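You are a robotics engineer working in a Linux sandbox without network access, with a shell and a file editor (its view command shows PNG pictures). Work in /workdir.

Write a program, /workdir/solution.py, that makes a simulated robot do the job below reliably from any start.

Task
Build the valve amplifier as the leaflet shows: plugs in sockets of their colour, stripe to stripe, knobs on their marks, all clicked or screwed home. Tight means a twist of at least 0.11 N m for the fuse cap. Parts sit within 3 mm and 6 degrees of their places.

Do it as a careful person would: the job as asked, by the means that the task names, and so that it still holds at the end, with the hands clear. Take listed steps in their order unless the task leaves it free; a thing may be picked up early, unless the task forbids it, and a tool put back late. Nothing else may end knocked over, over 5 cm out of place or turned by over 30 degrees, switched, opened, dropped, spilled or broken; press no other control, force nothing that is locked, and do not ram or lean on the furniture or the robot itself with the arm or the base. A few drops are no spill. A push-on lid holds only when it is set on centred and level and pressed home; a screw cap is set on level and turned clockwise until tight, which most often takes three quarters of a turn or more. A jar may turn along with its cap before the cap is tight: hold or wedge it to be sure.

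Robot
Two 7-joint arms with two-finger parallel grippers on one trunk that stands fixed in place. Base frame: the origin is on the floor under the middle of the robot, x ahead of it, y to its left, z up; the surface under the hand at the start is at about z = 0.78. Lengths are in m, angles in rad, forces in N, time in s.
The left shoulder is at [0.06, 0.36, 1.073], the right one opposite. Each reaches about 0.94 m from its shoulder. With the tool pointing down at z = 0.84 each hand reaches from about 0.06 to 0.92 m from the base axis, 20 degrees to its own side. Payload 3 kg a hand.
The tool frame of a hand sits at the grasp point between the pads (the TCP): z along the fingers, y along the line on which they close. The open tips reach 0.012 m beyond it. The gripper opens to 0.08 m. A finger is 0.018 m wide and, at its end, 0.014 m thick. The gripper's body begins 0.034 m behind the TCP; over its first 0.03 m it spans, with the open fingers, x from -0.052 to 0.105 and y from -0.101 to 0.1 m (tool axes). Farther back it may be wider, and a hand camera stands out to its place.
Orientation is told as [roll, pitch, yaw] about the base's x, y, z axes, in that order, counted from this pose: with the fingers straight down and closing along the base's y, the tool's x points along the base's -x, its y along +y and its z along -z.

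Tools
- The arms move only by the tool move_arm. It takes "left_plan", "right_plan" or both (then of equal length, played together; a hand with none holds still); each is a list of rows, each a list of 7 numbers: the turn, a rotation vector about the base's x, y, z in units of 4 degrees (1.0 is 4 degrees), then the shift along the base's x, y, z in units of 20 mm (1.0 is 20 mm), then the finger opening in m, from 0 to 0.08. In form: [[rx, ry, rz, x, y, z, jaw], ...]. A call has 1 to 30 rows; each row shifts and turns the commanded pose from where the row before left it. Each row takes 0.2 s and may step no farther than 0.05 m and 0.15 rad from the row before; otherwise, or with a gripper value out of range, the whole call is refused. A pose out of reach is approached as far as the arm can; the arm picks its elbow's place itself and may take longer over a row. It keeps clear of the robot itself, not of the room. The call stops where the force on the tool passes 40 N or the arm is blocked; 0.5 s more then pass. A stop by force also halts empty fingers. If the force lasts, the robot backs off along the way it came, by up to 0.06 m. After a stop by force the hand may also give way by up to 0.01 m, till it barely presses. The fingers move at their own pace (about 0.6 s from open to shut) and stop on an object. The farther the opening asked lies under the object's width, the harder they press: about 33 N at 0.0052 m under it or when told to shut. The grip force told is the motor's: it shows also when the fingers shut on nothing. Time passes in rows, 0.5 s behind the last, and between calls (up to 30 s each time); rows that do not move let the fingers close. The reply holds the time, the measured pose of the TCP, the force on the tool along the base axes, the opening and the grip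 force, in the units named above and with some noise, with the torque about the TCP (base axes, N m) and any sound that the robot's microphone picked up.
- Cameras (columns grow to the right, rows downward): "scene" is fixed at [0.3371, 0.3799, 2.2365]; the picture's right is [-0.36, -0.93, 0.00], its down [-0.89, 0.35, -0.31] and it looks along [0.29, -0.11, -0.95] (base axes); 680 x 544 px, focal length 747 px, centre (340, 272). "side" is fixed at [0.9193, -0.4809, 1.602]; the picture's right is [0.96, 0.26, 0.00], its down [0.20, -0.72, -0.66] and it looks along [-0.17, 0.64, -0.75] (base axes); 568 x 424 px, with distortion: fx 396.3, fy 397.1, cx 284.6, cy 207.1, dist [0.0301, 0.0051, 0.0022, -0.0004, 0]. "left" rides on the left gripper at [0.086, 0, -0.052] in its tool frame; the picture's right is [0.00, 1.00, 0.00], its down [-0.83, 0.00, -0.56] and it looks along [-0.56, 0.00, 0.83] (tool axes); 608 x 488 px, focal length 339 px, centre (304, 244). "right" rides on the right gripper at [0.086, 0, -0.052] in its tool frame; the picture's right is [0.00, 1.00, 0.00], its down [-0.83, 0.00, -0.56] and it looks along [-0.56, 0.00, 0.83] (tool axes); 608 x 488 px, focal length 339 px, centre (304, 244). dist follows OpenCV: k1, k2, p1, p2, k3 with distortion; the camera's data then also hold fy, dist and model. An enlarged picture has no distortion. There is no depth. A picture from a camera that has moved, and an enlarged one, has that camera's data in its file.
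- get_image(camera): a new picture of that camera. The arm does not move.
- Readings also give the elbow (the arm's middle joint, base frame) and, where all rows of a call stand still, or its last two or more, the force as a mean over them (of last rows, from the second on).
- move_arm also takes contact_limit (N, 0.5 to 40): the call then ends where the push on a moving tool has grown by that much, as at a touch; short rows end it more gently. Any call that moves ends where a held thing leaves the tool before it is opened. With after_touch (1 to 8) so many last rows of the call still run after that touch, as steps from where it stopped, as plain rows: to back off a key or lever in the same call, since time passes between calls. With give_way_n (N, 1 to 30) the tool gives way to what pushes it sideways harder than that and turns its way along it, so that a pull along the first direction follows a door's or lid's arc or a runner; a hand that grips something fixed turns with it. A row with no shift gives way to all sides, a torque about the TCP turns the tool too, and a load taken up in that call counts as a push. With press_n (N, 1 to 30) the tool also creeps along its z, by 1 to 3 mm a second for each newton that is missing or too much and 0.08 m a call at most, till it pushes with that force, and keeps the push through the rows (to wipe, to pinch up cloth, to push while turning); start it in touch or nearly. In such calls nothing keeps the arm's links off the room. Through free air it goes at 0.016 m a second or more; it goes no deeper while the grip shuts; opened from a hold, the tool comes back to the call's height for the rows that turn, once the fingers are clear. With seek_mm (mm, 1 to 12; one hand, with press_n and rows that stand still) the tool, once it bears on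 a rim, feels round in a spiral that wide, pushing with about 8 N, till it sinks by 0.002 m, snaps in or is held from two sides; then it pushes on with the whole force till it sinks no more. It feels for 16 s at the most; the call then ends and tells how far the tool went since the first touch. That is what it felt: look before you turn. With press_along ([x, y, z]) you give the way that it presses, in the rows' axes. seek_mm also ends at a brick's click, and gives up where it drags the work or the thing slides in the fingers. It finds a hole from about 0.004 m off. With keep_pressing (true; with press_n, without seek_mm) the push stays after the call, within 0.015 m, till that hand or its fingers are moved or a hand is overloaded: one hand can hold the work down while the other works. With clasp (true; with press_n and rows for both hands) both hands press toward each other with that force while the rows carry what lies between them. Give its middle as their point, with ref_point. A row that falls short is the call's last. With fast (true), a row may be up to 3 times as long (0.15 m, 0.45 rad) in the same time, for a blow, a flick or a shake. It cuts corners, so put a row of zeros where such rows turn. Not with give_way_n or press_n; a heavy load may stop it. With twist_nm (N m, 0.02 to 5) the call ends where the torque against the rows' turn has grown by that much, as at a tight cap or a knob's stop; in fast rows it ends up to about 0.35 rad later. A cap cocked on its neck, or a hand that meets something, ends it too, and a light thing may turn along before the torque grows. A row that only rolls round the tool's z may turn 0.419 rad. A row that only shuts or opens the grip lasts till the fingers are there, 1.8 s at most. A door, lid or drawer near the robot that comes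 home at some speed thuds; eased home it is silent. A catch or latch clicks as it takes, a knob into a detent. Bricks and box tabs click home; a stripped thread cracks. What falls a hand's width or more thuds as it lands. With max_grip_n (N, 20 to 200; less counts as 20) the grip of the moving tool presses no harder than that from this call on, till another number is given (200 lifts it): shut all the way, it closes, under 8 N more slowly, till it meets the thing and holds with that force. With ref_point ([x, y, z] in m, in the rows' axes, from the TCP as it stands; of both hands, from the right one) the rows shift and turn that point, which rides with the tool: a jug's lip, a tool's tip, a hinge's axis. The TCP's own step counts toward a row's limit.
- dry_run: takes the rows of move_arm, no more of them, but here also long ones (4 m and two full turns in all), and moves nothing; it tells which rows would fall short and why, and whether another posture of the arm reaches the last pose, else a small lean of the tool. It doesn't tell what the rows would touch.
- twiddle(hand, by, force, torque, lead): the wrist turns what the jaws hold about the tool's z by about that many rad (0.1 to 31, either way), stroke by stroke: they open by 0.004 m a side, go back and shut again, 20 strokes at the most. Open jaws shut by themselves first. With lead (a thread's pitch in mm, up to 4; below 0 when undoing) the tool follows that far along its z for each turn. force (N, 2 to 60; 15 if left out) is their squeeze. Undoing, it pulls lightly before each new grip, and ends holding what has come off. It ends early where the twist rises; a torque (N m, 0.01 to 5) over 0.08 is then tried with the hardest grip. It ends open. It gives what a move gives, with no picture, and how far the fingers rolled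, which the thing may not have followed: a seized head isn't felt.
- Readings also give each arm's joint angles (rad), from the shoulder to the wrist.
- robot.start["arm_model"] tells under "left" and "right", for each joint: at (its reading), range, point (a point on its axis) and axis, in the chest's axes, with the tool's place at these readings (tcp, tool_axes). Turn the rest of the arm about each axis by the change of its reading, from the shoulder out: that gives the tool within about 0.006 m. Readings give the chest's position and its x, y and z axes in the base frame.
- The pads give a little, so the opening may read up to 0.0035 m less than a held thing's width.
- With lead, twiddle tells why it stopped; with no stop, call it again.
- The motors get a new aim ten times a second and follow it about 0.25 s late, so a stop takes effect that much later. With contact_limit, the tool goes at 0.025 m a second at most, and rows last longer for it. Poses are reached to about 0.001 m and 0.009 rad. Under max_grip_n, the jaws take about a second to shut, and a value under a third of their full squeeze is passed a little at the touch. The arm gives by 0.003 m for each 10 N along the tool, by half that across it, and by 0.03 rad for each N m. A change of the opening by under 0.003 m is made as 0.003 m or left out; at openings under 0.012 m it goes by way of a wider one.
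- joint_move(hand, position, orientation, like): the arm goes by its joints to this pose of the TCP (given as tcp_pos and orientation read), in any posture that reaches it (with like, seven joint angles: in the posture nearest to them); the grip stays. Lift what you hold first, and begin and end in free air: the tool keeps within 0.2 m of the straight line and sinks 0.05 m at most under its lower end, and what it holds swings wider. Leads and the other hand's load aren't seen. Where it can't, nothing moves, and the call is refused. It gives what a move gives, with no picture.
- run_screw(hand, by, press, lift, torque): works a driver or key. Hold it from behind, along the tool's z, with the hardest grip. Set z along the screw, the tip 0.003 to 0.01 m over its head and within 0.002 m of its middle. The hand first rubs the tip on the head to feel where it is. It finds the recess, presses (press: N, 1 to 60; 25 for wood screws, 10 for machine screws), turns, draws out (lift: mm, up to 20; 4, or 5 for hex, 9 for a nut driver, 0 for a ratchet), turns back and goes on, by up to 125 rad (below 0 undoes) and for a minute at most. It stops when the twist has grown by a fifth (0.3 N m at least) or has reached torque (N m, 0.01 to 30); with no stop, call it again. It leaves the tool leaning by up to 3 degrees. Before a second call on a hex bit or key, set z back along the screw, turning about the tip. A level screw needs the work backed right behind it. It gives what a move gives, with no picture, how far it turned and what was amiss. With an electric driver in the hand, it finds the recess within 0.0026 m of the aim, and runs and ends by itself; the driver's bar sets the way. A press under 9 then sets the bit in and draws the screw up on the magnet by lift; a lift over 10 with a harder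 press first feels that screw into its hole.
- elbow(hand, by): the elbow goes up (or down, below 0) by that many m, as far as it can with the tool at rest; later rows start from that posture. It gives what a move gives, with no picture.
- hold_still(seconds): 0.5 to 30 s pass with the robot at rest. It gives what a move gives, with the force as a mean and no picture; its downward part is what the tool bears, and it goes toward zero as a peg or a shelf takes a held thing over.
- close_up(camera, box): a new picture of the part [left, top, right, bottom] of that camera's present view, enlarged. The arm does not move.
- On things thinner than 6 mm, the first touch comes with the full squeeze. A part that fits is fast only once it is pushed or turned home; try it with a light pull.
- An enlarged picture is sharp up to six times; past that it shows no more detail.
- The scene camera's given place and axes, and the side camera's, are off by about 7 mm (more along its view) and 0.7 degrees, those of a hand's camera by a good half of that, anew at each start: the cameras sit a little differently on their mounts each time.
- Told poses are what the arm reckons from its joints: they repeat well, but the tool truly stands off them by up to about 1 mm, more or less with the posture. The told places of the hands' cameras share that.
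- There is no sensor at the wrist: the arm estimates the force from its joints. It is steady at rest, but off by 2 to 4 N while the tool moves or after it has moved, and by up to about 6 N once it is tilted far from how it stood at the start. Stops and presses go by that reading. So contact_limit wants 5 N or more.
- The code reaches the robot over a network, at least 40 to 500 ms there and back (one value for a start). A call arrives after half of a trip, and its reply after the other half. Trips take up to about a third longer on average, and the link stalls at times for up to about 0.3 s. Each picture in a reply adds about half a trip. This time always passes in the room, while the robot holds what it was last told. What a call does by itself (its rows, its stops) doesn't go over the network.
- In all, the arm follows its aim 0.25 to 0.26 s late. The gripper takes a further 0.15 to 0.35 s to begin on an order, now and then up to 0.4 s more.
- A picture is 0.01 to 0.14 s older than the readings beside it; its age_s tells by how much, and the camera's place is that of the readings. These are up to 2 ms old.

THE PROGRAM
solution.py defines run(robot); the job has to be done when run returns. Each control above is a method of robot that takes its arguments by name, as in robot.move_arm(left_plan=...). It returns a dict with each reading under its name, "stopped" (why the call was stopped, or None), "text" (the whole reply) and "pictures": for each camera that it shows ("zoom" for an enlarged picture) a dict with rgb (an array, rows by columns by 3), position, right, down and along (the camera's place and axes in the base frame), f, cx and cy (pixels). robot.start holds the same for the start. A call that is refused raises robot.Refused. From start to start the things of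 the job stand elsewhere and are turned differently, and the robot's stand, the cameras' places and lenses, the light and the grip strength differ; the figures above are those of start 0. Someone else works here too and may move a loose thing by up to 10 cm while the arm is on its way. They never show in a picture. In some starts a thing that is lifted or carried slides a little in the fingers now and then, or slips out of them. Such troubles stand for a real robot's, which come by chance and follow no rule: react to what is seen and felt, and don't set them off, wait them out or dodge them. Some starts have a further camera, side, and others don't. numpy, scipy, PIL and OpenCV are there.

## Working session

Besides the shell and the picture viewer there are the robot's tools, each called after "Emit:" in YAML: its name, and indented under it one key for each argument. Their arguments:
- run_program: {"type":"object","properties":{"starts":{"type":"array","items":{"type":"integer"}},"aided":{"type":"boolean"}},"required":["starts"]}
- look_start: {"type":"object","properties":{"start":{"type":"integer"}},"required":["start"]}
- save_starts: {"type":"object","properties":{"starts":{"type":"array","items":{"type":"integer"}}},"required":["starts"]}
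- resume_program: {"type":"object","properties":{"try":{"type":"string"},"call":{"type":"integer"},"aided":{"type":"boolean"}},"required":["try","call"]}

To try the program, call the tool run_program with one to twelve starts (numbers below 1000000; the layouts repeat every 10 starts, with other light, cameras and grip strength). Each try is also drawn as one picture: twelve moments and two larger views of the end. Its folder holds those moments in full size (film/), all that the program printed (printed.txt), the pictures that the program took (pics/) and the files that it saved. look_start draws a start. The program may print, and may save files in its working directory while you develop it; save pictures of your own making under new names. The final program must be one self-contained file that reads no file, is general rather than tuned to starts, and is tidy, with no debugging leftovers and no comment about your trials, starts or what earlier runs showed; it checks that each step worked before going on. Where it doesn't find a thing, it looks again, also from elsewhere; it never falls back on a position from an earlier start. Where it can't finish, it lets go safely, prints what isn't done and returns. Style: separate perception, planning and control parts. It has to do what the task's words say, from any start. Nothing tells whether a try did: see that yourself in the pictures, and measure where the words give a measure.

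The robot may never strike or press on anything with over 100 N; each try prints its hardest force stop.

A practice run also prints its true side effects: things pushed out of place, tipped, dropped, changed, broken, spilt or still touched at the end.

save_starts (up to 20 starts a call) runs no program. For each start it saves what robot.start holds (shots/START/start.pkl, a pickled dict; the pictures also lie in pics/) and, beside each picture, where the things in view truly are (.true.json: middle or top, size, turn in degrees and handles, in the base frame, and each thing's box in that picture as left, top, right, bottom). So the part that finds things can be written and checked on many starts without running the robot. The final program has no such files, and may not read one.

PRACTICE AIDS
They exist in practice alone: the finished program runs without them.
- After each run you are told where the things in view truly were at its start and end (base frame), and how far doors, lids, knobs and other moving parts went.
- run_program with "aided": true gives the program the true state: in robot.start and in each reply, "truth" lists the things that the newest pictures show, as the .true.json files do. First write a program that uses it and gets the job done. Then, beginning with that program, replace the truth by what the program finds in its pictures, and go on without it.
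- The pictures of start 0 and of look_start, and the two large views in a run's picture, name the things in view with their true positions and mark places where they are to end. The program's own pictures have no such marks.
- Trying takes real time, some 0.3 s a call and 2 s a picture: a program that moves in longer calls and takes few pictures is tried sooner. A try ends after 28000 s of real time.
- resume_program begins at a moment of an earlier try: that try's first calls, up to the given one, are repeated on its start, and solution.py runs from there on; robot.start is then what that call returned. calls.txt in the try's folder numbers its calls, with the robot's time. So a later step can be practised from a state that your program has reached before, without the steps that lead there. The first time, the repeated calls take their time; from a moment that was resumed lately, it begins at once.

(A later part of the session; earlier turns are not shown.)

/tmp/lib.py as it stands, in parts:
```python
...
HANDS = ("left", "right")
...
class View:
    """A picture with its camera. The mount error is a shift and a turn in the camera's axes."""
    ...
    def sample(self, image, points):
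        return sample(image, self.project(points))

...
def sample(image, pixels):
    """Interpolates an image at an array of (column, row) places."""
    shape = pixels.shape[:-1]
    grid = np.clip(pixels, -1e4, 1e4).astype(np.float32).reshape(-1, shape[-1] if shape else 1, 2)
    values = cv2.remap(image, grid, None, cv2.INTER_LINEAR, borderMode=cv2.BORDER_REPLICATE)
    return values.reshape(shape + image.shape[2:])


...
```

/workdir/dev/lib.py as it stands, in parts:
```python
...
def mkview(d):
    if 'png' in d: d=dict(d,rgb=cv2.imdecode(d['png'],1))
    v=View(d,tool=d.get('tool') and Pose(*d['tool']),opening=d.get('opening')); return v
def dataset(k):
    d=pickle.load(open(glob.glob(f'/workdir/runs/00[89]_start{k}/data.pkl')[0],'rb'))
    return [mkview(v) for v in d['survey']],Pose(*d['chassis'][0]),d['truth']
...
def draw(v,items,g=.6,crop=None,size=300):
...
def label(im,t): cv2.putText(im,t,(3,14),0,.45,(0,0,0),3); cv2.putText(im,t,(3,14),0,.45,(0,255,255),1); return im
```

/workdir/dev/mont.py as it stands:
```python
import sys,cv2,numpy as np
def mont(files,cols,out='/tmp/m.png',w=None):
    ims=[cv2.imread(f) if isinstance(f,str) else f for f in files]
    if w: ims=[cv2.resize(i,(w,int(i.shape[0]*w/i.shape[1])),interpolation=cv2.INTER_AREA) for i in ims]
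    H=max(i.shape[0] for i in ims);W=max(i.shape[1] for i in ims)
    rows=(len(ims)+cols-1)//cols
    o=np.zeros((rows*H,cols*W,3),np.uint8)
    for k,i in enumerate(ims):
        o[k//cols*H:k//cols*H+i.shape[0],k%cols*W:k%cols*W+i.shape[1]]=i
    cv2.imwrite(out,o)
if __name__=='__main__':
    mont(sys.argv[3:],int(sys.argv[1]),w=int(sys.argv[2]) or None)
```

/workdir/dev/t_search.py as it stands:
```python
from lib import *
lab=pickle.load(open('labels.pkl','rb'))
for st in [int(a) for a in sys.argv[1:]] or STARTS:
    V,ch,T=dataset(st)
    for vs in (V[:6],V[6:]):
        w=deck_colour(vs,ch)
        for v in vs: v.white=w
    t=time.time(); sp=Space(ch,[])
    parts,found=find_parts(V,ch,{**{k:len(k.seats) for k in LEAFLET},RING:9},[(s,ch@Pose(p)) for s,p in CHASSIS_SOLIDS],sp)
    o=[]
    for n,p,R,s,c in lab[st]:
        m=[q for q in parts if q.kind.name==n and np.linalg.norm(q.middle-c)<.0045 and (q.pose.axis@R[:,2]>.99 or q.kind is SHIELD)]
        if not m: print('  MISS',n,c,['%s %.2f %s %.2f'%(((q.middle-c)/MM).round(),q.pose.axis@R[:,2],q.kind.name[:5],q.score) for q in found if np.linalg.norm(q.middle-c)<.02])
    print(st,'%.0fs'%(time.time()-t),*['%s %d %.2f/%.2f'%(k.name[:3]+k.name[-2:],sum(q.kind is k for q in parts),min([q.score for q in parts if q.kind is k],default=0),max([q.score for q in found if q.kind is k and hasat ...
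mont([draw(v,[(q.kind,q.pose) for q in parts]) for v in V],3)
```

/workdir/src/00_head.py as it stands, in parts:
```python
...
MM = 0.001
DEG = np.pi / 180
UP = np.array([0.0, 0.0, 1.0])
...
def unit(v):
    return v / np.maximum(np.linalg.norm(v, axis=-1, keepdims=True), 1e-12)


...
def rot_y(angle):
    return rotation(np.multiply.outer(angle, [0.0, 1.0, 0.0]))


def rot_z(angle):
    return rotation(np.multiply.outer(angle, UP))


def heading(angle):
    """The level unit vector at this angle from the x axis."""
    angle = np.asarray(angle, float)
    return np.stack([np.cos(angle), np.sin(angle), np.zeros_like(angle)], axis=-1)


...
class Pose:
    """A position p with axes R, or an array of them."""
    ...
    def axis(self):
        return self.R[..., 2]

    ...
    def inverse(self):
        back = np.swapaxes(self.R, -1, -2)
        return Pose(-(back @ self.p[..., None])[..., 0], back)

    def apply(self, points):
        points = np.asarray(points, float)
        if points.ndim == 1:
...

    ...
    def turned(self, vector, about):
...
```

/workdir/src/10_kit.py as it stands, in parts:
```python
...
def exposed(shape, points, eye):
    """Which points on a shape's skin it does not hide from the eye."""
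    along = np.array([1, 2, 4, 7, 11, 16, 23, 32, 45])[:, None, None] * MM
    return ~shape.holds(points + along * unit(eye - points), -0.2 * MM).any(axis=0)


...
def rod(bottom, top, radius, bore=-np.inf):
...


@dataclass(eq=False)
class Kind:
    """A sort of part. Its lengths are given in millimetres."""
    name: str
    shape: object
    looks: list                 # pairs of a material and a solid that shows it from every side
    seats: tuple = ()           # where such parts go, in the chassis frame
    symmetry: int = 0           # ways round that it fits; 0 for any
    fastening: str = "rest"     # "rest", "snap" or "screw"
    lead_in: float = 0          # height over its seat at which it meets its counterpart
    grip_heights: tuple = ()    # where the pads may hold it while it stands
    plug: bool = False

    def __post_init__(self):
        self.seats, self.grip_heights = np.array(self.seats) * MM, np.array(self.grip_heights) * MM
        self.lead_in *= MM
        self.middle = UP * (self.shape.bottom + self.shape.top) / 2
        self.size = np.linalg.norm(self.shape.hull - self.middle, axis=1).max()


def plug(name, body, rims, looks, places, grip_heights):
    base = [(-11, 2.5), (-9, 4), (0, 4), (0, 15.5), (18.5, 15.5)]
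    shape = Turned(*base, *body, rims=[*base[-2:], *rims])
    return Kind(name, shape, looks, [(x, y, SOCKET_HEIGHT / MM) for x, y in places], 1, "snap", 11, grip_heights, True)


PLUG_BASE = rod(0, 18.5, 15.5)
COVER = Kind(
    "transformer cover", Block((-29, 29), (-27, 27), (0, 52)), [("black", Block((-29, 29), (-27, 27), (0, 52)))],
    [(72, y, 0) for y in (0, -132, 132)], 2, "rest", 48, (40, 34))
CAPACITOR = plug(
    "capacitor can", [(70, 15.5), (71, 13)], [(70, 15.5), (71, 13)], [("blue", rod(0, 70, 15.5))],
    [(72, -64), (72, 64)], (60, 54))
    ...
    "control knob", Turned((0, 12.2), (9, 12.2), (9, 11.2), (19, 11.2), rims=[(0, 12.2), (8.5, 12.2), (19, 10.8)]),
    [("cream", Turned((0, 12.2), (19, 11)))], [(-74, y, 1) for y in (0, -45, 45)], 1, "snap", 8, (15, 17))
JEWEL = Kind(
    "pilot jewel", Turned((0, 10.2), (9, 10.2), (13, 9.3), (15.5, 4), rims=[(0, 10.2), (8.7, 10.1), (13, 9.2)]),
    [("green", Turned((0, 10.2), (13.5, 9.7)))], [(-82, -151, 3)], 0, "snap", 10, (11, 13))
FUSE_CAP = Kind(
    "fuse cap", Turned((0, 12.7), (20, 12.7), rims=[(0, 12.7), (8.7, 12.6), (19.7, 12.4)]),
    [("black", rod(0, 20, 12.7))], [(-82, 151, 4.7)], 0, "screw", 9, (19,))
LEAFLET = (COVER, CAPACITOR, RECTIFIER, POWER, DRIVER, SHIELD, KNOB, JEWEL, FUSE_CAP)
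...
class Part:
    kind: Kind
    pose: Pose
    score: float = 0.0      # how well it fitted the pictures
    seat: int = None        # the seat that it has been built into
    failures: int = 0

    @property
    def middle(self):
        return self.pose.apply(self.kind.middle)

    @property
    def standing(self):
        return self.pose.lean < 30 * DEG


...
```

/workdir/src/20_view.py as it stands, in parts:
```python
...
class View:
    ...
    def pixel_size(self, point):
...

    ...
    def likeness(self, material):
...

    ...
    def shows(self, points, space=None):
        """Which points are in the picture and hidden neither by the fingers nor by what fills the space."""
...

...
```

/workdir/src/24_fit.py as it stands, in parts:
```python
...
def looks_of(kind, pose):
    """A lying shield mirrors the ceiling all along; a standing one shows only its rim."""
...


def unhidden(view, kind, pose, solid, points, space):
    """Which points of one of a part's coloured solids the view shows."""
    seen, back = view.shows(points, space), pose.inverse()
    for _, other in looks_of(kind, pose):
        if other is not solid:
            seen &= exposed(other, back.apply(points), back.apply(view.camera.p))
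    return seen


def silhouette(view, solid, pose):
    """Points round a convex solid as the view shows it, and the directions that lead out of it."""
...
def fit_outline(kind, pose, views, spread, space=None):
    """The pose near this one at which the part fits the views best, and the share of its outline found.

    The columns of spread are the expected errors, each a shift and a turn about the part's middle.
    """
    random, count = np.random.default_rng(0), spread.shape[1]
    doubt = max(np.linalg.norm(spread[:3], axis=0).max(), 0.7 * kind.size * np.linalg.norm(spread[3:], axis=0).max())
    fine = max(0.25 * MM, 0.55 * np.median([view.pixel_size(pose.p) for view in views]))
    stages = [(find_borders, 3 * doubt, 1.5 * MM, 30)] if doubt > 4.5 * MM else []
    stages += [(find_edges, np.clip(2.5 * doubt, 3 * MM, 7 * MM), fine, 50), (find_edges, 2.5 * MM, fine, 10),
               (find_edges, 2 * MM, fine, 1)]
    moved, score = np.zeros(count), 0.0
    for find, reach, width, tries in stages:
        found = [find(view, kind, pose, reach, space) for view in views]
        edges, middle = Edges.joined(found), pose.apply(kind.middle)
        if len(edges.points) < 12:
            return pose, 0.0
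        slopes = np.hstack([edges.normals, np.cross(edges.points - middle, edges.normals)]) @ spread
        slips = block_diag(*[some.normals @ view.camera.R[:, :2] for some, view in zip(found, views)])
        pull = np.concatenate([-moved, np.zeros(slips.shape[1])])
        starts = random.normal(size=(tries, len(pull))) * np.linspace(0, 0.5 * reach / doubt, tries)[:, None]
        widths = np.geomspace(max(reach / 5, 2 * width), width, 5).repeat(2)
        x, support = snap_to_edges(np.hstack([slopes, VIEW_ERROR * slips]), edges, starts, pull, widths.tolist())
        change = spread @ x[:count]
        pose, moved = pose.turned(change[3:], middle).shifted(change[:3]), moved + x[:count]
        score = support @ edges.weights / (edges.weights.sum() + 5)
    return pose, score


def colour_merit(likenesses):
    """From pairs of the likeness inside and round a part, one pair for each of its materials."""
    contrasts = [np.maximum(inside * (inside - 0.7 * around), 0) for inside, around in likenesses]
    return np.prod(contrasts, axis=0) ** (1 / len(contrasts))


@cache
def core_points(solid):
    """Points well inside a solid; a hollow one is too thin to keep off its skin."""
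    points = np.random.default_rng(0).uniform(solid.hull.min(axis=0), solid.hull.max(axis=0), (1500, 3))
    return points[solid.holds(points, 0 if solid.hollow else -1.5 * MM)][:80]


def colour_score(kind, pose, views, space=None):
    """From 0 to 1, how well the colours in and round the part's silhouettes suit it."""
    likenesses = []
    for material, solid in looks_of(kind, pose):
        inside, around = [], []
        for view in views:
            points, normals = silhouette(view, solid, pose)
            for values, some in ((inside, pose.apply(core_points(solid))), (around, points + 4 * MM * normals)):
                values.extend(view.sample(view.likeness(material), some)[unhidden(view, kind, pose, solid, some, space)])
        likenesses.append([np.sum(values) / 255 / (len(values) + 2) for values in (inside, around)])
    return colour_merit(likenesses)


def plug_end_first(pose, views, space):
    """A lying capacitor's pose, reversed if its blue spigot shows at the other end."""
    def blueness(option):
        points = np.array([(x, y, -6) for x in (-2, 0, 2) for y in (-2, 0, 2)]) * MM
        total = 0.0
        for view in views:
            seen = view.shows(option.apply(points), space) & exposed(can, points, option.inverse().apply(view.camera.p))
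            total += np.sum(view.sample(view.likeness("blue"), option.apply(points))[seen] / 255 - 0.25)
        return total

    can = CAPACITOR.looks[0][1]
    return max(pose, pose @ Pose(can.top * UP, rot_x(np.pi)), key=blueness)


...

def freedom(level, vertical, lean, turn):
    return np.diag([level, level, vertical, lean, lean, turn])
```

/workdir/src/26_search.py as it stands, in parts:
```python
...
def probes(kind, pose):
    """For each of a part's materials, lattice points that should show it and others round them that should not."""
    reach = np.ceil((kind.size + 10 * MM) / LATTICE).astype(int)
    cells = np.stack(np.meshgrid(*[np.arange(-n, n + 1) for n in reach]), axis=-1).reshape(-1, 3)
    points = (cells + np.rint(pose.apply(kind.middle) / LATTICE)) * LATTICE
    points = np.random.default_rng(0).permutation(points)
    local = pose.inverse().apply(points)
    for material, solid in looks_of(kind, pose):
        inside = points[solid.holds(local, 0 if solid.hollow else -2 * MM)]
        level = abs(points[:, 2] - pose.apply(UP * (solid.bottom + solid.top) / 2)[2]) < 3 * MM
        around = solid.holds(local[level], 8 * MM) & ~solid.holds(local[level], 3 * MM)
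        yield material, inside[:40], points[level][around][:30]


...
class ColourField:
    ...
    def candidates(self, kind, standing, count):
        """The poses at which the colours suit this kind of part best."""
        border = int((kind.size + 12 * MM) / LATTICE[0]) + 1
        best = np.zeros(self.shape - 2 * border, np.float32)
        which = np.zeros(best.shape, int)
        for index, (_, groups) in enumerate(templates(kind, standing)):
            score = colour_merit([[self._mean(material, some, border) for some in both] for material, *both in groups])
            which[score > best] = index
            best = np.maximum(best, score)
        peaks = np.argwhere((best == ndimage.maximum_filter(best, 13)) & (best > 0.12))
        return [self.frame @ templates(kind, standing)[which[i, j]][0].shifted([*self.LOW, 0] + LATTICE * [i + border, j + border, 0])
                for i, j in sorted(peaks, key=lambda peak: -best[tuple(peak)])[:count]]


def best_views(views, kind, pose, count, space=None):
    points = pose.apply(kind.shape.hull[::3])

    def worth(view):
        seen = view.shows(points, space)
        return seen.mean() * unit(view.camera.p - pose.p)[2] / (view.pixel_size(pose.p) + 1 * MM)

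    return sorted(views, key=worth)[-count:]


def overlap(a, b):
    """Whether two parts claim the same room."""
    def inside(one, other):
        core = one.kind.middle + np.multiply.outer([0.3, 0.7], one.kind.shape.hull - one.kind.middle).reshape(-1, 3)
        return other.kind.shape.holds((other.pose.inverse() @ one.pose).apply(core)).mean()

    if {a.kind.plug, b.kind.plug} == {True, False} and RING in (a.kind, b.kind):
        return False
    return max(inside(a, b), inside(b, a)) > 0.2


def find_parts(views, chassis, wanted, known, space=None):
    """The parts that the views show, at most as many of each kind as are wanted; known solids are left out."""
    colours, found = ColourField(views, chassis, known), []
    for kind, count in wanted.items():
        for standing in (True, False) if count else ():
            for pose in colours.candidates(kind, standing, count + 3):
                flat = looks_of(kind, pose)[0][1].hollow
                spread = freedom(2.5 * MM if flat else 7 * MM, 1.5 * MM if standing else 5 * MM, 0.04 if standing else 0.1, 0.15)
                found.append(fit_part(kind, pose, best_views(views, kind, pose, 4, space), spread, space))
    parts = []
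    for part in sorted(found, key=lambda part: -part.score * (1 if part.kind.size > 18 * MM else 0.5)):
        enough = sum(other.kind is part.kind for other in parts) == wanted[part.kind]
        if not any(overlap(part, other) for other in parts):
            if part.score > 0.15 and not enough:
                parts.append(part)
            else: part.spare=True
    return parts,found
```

View /tmp/m.png

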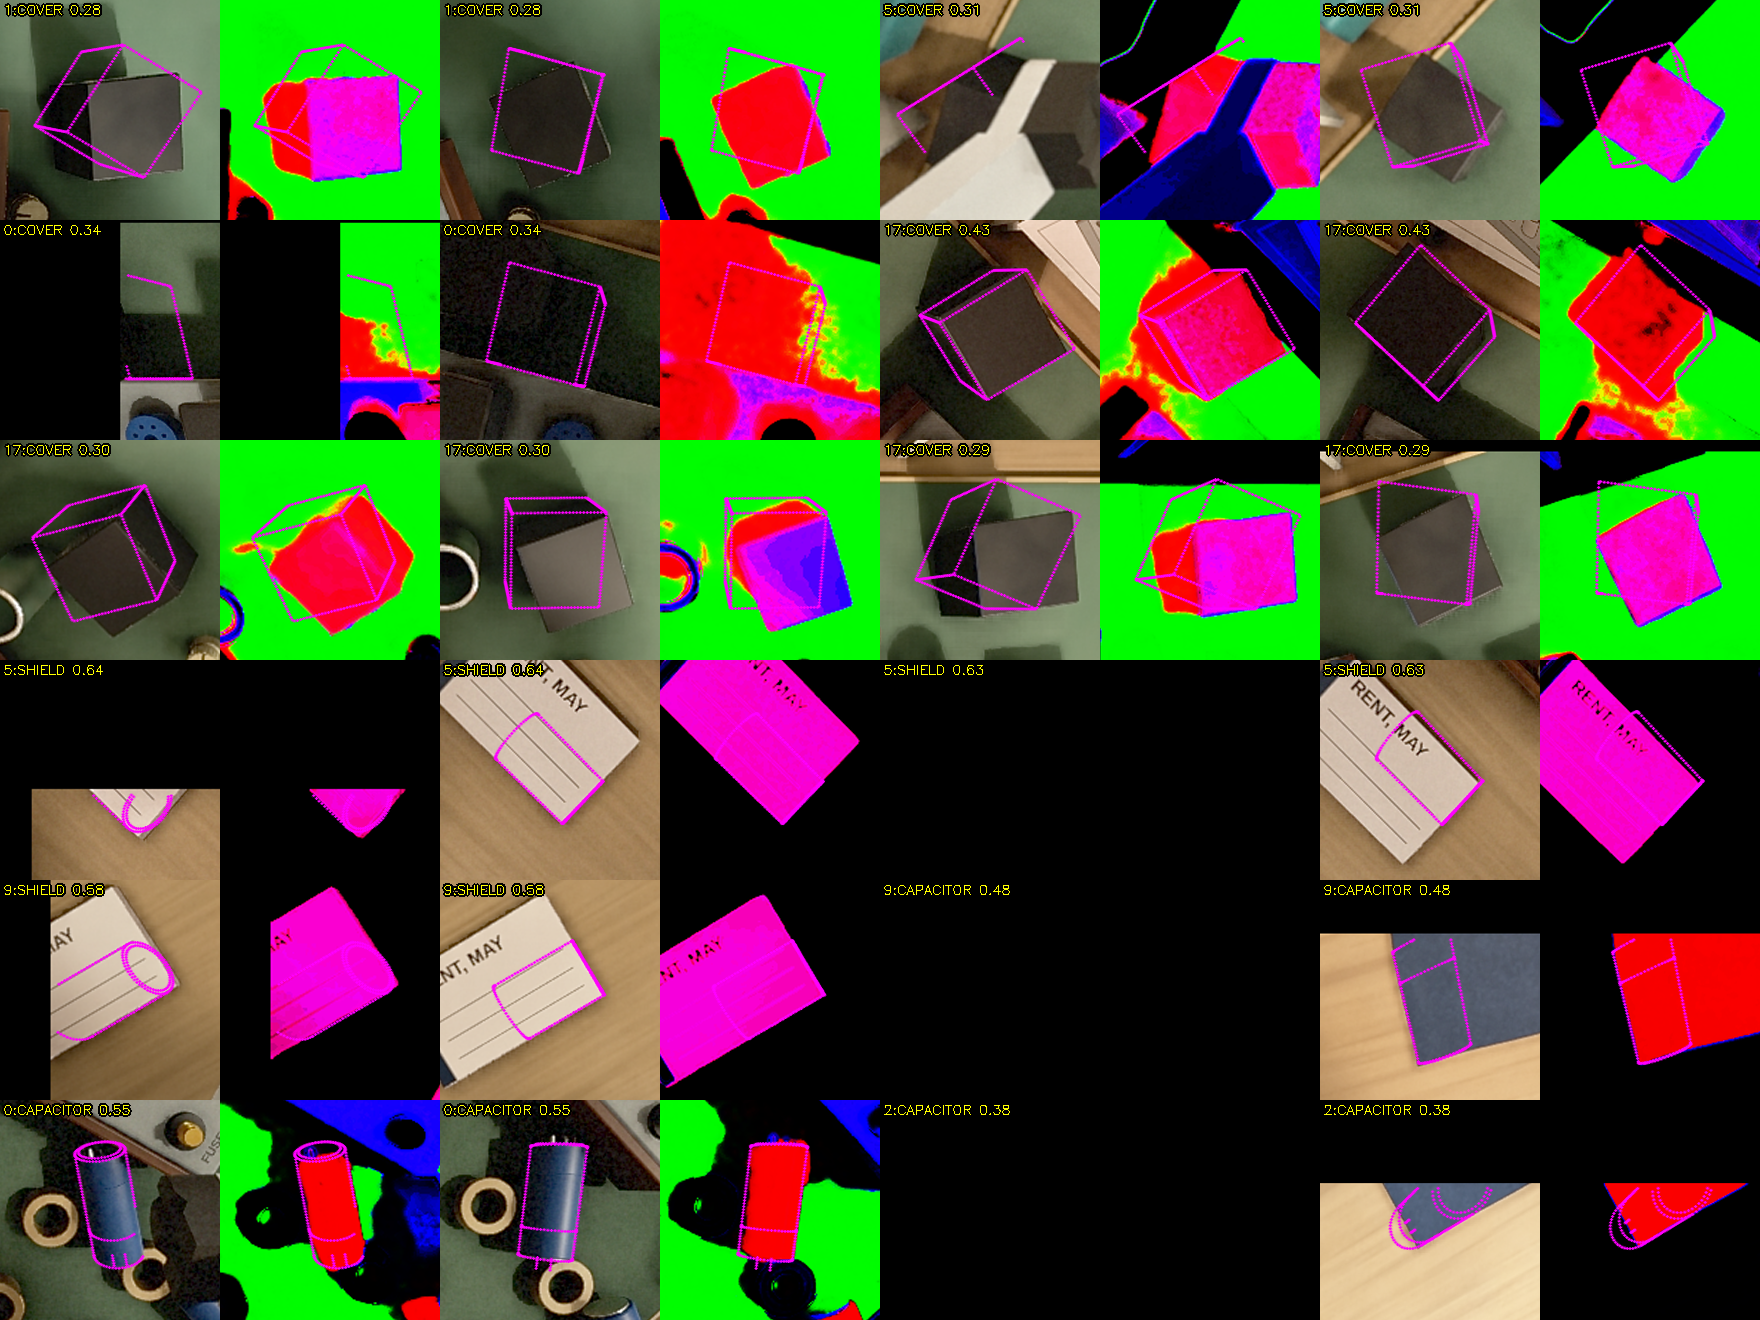

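```bash
cd /workdir/dev && python3 -c "
from lib import *
ims=[]
for st,c in ((0,[.893,.197,.83]),(10,[.893,.197,.83]),(14,[.902,.161,.83]),(2,[.895,.245,.83])):
    V,ch,T=dataset(st); c=np.array(c)
    d=pickle.load(open(glob.glob(f'/workdir/runs/00[89]_start{st}/data.pkl')[0],'rb'))
    s=pickle.load(open(f'/workdir/shots/{st}/start.pkl','rb'))
    for v in V+[mkview(d['scene'])]+[View(s['pictures'][h]) for h in HANDS]:
        if not v.shows(c[None])[0]: continue
        v.rgb=np.clip(cv2.GaussianBlur(v.rgb.astype(np.float32),(0,0),1.2)*5,0,255)
        ims.append(label(draw(v,[],.7,crop=(c,.08),size=230),str(st)+' '+str((v.sample(v.rgb,c[None])[0]/5).round(1))))
mont(ims,7)
"
```

```text
(no output)
```

View /tmp/m.png

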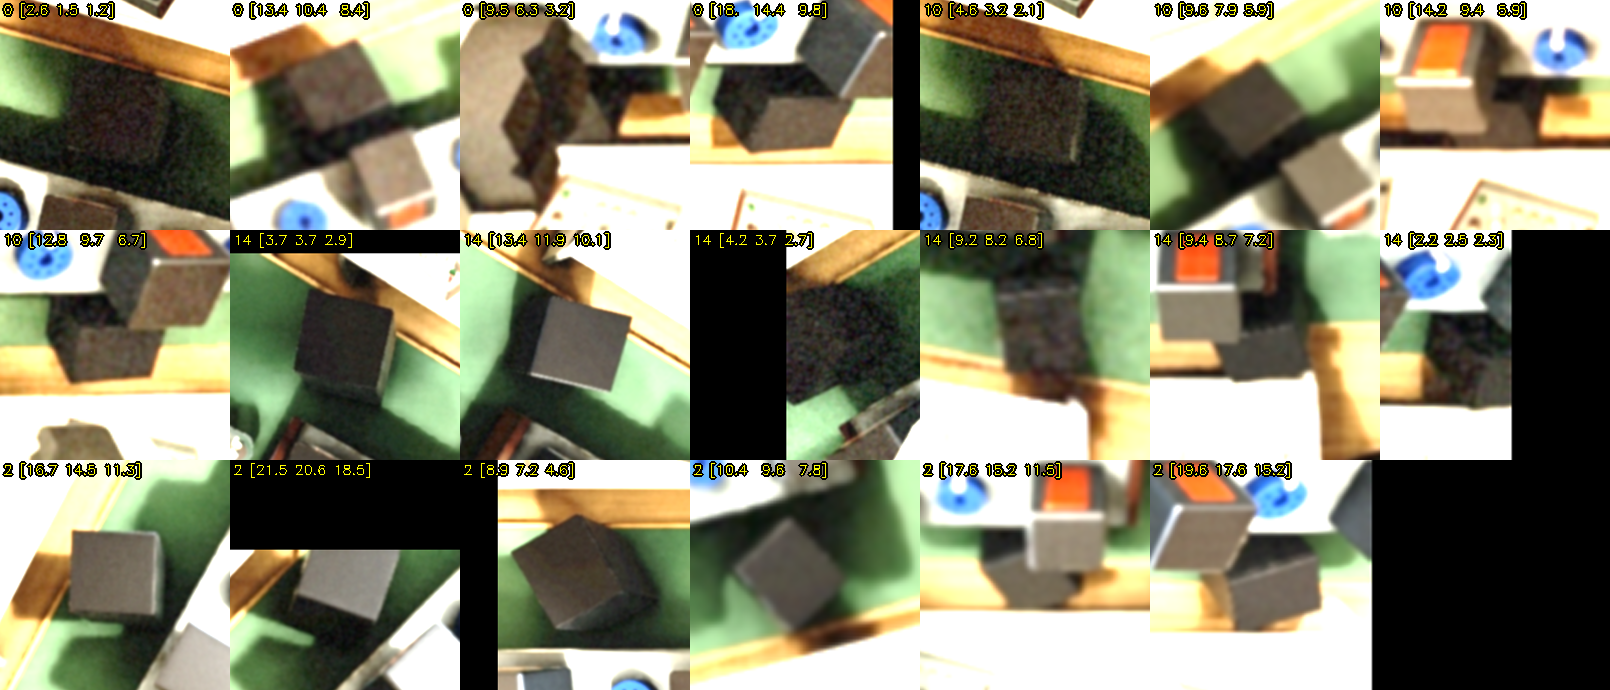

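```bash
cd /workdir && python3 - <<'EOF'
s=open('src/24_fit.py').read()
s=s.replace('''    stages = [(find_borders, 3 * doubt, 1.5 * MM, 30)] if doubt > 4.5 * MM else []''','''    stages = [(find_borders, 3 * doubt, 2 * MM, 30), (find_borders, 8 * MM, 1.5 * MM, 8)] if doubt > 4.5 * MM else []''')
a=s.index('def colour_merit'); b=s.index('@cache\ndef core_points')
s=s[:a]+'''def colour_merit(likenesses, strictness):
    """From pairs of the likeness inside and round a part, one pair for each of its materials."""
    contrasts = [np.maximum(inside * (inside - strictness * around), 0.04 * inside) for inside, around in likenesses]
    return np.prod(contrasts, axis=0) ** (1 / len(contrasts))


'''+s[b:]
s=s.replace('''    likenesses = []
    for material, solid in looks_of(kind, pose):
        inside, around = [], []
        for view in views:
            points, normals = silhouette(view, solid, pose)
            for values, some in ((inside, pose.apply(core_points(solid))), (around, points + 4 * MM * normals)):
                values.extend(view.sample(view.likeness(material), some)[unhidden(view, kind, pose, solid, some, space)])
        likenesses.append([np.sum(values) / 255 / (len(values) + 2) for values in (inside, around)])
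    return colour_merit(likenesses)
''','''    likenesses = []
    for material, solid in looks_of(kind, pose):
        inside, around = [], []
        for view in views:
            points, normals = silhouette(view, solid, pose)
            for values, some in ((inside, pose.apply(core_points(solid))), (around, points + 4 * MM * normals)):
                values.extend(view.sample(view.likeness(material), some)[unhidden(view, kind, pose, solid, some, space)])
        inside, around = (np.sum(values) / 255 / (len(values) + 5) for values in (inside, around))
        likenesses.append((inside, around * (0.4 if material in ("black", "glass") else 1)))
    return colour_merit(likenesses, 1.5)
''')
s=s.replace('''suit it."""
    likenesses = []''','''suit it.

    Shadows look black and the deck looks like glass, so these count for less round a part.
    """
    likenesses = []''')
s=s.replace('''    for _, other in looks_of(kind, pose):
        if other is not solid:
''','''    for other in [other for _, other in looks_of(kind, pose)] + [CAN_TOP] * (kind is CAPACITOR):
        if other is not solid:
''')
a=s.index('def plug_end_first'); b=s.index('def freedom')
s=s[:a]+'''def spigot_score(pose, views, space):
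    """How blue it is where a capacitor's spigot would stick out."""
    points = np.array([(x, y, -6) for x in (-2, 0, 2) for y in (-2, 0, 2)]) * MM
    values = []
    for view in views:
        seen = exposed(CAN, points, pose.inverse().apply(view.camera.p)) & view.shows(pose.apply(points), space)
        values.extend(view.sample(view.likeness("blue"), pose.apply(points))[seen] / 255)
    return np.sum(values) / (len(values) + 3)


def lookalikes(kind, pose, rough):
    """The pose and others in which the part looks much the same."""
    if kind is COVER:
        return [pose @ Pose(R=rot_z(turn * DEG)) for turn in ((0, 45, 90, 135) if rough else (0, 90))]
    if kind is CAPACITOR and pose.lean > 30 * DEG:
        return [pose, pose @ Pose(CAN.top * UP, rot_y(np.pi))]
    return [pose]


def fit_part(kind, pose, views, spread, space=None):
    pose, outline = fit_outline(kind, pose, views, spread, space)
    if kind is CAPACITOR:
        outline *= 0.9 + 0.25 * spigot_score(pose, views, space)
    return Part(kind, pose, np.sqrt(outline * colour_score(kind, pose, views, space)))


def fit_likeliest(kind, pose, views, spread, space, rough=False):
    fits = [fit_part(kind, option, views, spread, space) for option in lookalikes(kind, pose, rough)]
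    return max(fits, key=lambda part: part.score)


'''+s[b:]
s+='''def read_mark(kind, pose, view, space=None):
    """How far a stripe or pointer is turned from where the pose has it, and how clearly it shows."""
    sideways = np.vstack([view.camera.R[:, :2], np.zeros((3, 2))]) * MM
    pose, _ = fit_outline(kind, pose, [view], sideways, space)
    turns = np.arange(-180, 180) * DEG
    z, r = np.linspace(*kind.mark.ends, 9).T[:, :, None]
    brightness = np.log((cv2.blur(view.rgb, (3, 3)) / view.white).min(axis=2) + 10).astype(np.float32)

    def strip(offset):
        outward = heading(turns + kind.mark.bearing + offset / r)
        points = pose.apply(r[..., None] * outward + z[..., None] * UP)
        seen = view.shows(points[4], space)
        if kind.plug:
            seen &= outward[4] @ unit(pose.inverse().apply(view.camera.p) * [1, 1, 0]) > 0.35
        return np.where(seen, kind.mark.contrast * view.sample(brightness, points), np.nan)

    middle = np.mean([strip(offset) for offset in np.linspace(-0.4, 0.4, 5) * kind.mark.width], axis=0)
    beside = np.maximum(*[strip(side * (kind.mark.width / 2 + 1.5 * MM)) for side in (-1, 1)])
    response = np.nan_to_num(np.sort(middle - beside, axis=0)[3])
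    peak = np.argmax(response)
    near = np.arange(-12, 13)
    weights = np.maximum(response[(peak + near) % 360] - response[peak] / 2, 0) + 1e-9
    return turns[peak] + np.average(near, weights=weights) * DEG, response[peak]


'''
open('src/24_fit.py','w').write(s)

s=open('src/10_kit.py').read()
s=s.replace('[1, 2, 4, 7, 11, 16, 23, 32, 45]','[1, 2, *range(4, 80, 4)]')
s=s.replace('PLUG_BASE = rod(0, 18.5, 15.5)','PLUG_BASE, CAN, CAN_TOP = rod(0, 18.5, 15.5), rod(0, 70, 15.5), rod(68.5, 73, 13)').replace('[("blue", rod(0, 70, 15.5))]','[("blue", CAN)]')
s=s.replace('''@dataclass(eq=False)
class Kind:''','''@dataclass
class Mark:
    """A line that tells how a part is turned."""
    ends: np.ndarray            # as (z, radius)
    bearing: float
    width: float
    contrast: int               # 1 for a bright line, -1 for a dark one


STRIPE = Mark(np.array([(3, 15.9), (16, 15.9)]) * MM, np.pi, 3 * MM, 1)
POINTER = Mark(np.array([(19.5, 4.5), (19.5, 9.5)]) * MM, 0.0, 2 * MM, -1)


@dataclass(eq=False)
class Kind:''')
s=s.replace('''    plug: bool = False
''','''    mark: Mark = None
''').replace('''        self.lead_in *= MM
''','''        self.lead_in *= MM
        self.plug = self.mark is STRIPE
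''').replace('grip_heights, True)','grip_heights, STRIPE)').replace('8, (15, 17))','8, (14, 16, 18), POINTER)').replace('10, (11, 13))','10, (11, 12.5, 14, 15.5))').replace('"screw", 9, (19,))','"screw", 9, (16, 19))')
s=s.replace('''    failures: int = 0
''','''    marked: bool = False    # whether its stripe or pointer has been seen
''')
open('src/10_kit.py','w').write(s)

s=open('src/26_search.py').read()
s=s.replace('''        level = abs(points[:, 2] - pose.apply(UP * (solid.bottom + solid.top) / 2)[2]) < 3 * MM
''','''        half = max(3 * MM, pose.axis[2] * (solid.top - solid.bottom) / 2)
        level = abs(points[:, 2] - pose.apply(UP * (solid.bottom + solid.top) / 2)[2]) < half
''').replace('[:30]','[:40]').replace('for material, *both in groups])','for material, *both in groups], 0.7)')
s=s.replace('''                found.append(fit_part(kind, pose, best_views(views, kind, pose, 4, space), spread, space))
''','''                some = best_views(views, kind, pose, 4, space)
                if len(some) >= 2:
                    found.append(fit_likeliest(kind, pose, some, spread, space, rough=True))
''')
a=s.index('    def worth(view)'); b=s.index('def overlap')
s=s[:a]+'''    shares = {view: view.shows(points, space).mean() for view in views}
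    directions = {view: unit(view.camera.p - pose.p) for view in views if shares[view] > 0.35}

    def worth(view):
        novelty = min([0.5] + [np.linalg.norm(directions[view] - directions[other]) for other in chosen])
        return shares[view] * (novelty + 0.1) * np.sqrt(directions[view][2]) / (view.pixel_size(pose.p) + 1 * MM)

    chosen = []
    while len(chosen) < min(count, len(directions)):
        chosen.append(max((view for view in directions if view not in chosen), key=worth))
    return chosen


'''+s[b:]
s=s.replace('''    points = pose.apply(kind.shape.hull[::3])

''','''    """The views that show a part best, from sides that differ."""
    points = pose.apply(kind.shape.hull[::3])
''')
open('src/26_search.py','w').write(s)
EOF
cd dev && python3 t_search.py
```

```text
  MISS transformer cover [ 0.924 -0.095  0.814] []
  MISS transformer cover [0.893 0.197 0.814] ['[ 6.  9. -9.] 1.00 trans 0.40']
0 12s traer 3 0.28/0.00 capan 2 0.55/0.00 recve 1 0.56/0.18 powve 4 0.46/0.00 drive 2 0.56/0.00 valld 2 0.59/0.28 conob 3 0.55/0.15 pilel 1 0.54/0.00 fusap 1 0.58/0.33 stang 9 0.60/0.12
1 9s traer 3 0.66/0.20 capan 2 0.48/0.00 recve 1 0.41/0.00 powve 4 0.43/0.15 drive 2 0.49/0.00 valld 2 0.58/0.18 conob 3 0.46/0.00 pilel 1 0.60/0.00 fusap 1 0.63/0.00 stang 8 0.64/0.08
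  MISS transformer cover [0.895 0.245 0.814] ['[ 8.  1. -1.] 1.00 trans 0.40']
2 9s traer 3 0.40/0.24 capan 2 0.47/0.00 recve 1 0.41/0.00 powve 4 0.45/0.00 drive 2 0.52/0.00 valld 2 0.59/0.43 conob 3 0.66/0.00 pilel 1 0.52/0.00 fusap 1 0.58/0.28 stang 7 0.51/0.07
  MISS transformer cover [ 0.887 -0.358  0.814] []
3 9s traer 3 0.27/0.00 capan 2 0.51/0.00 recve 1 0.44/0.25 powve 4 0.46/0.14 drive 2 0.58/0.00 valld 2 0.51/0.34 conob 3 0.60/0.00 pilel 1 0.51/0.00 fusap 1 0.43/0.32 stang 7 0.58/0.07
4 9s traer 3 0.57/0.23 capan 2 0.56/0.00 recve 1 0.54/0.15 powve 4 0.49/0.00 drive 2 0.52/0.00 valld 2 0.57/0.00 conob 3 0.51/0.00 pilel 1 0.56/0.00 fusap 1 0.48/0.30 stang 9 0.58/0.07
  MISS valve shield [ 0.856 -0.435  0.816] ['[-0. -1. -0.] 1.00 valve 0.48']
5 8s traer 3 0.53/0.00 capan 2 0.62/0.00 recve 1 0.51/0.00 powve 4 0.49/0.11 drive 2 0.48/0.00 valld 2 0.48/0.48 conob 3 0.61/0.00 pilel 1 0.49/0.00 fusap 1 0.37/0.26 stang 8 0.56/0.07
6 9s traer 3 0.52/0.18 capan 2 0.54/0.00 recve 1 0.49/0.19 powve 4 0.40/0.11 drive 2 0.51/0.00 valld 2 0.56/0.29 conob 3 0.59/0.04 pilel 1 0.55/0.00 fusap 1 0.53/0.33 stang 9 0.49/0.08
7 8s traer 3 0.51/0.00 capan 2 0.47/0.00 recve 1 0.45/0.00 powve 4 0.46/0.09 drive 2 0.40/0.00 valld 2 0.57/0.00 conob 3 0.63/0.06 pilel 1 0.60/0.00 fusap 1 0.52/0.00 stang 7 0.52/0.08
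8 9s traer 3 0.62/0.00 capan 2 0.57/0.00 recve 1 0.56/0.13 powve 4 0.43/0.14 drive 2 0.46/0.00 valld 2 0.57/0.22 conob 3 0.63/0.05 pilel 1 0.61/0.00 fusap 1 0.64/0.36 stang 8 0.56/0.08
9 9s traer 3 0.66/0.20 capan 2 0.52/0.00 recve 1 0.48/0.18 powve 4 0.43/0.17 drive 2 0.51/0.00 valld 2 0.57/0.41 conob 3 0.56/0.25 pilel 1 0.60/0.00 fusap 1 0.57/0.00 stang 8 0.61/0.08
  MISS transformer cover [0.893 0.197 0.814] []
  MISS capacitor can [0.655 0.402 0.804] ['[-8.  8.  1.] -1.00 capac 0.55']
10 9s traer 3 0.31/0.27 capan 2 0.55/0.00 recve 1 0.54/0.18 powve 4 0.43/0.00 drive 2 0.53/0.00 valld 2 0.55/0.25 conob 3 0.56/0.07 pilel 1 0.54/0.00 fusap 1 0.45/0.34 stang 9 0.58/0.14
14 9s traer 3 0.55/0.00 capan 2 0.60/0.00 recve 1 0.60/0.14 powve 4 0.52/0.00 drive 2 0.56/0.08 valld 2 0.63/0.41 conob 3 0.60/0.00 pilel 1 0.54/0.00 fusap 1 0.45/0.29 stang 9 0.68/0.08
  MISS valve shield [ 0.599 -0.356  0.816] ['[-0. -0. -0.] 1.00 valve 0.56']
17 9s traer 3 0.54/0.17 capan 2 0.52/0.00 recve 1 0.44/0.00 powve 4 0.51/0.04 drive 2 0.47/0.00 valld 2 0.58/0.56 conob 3 0.63/0.06 pilel 1 0.58/0.00 fusap 1 0.48/0.00 stang 7 0.50/0.09
```

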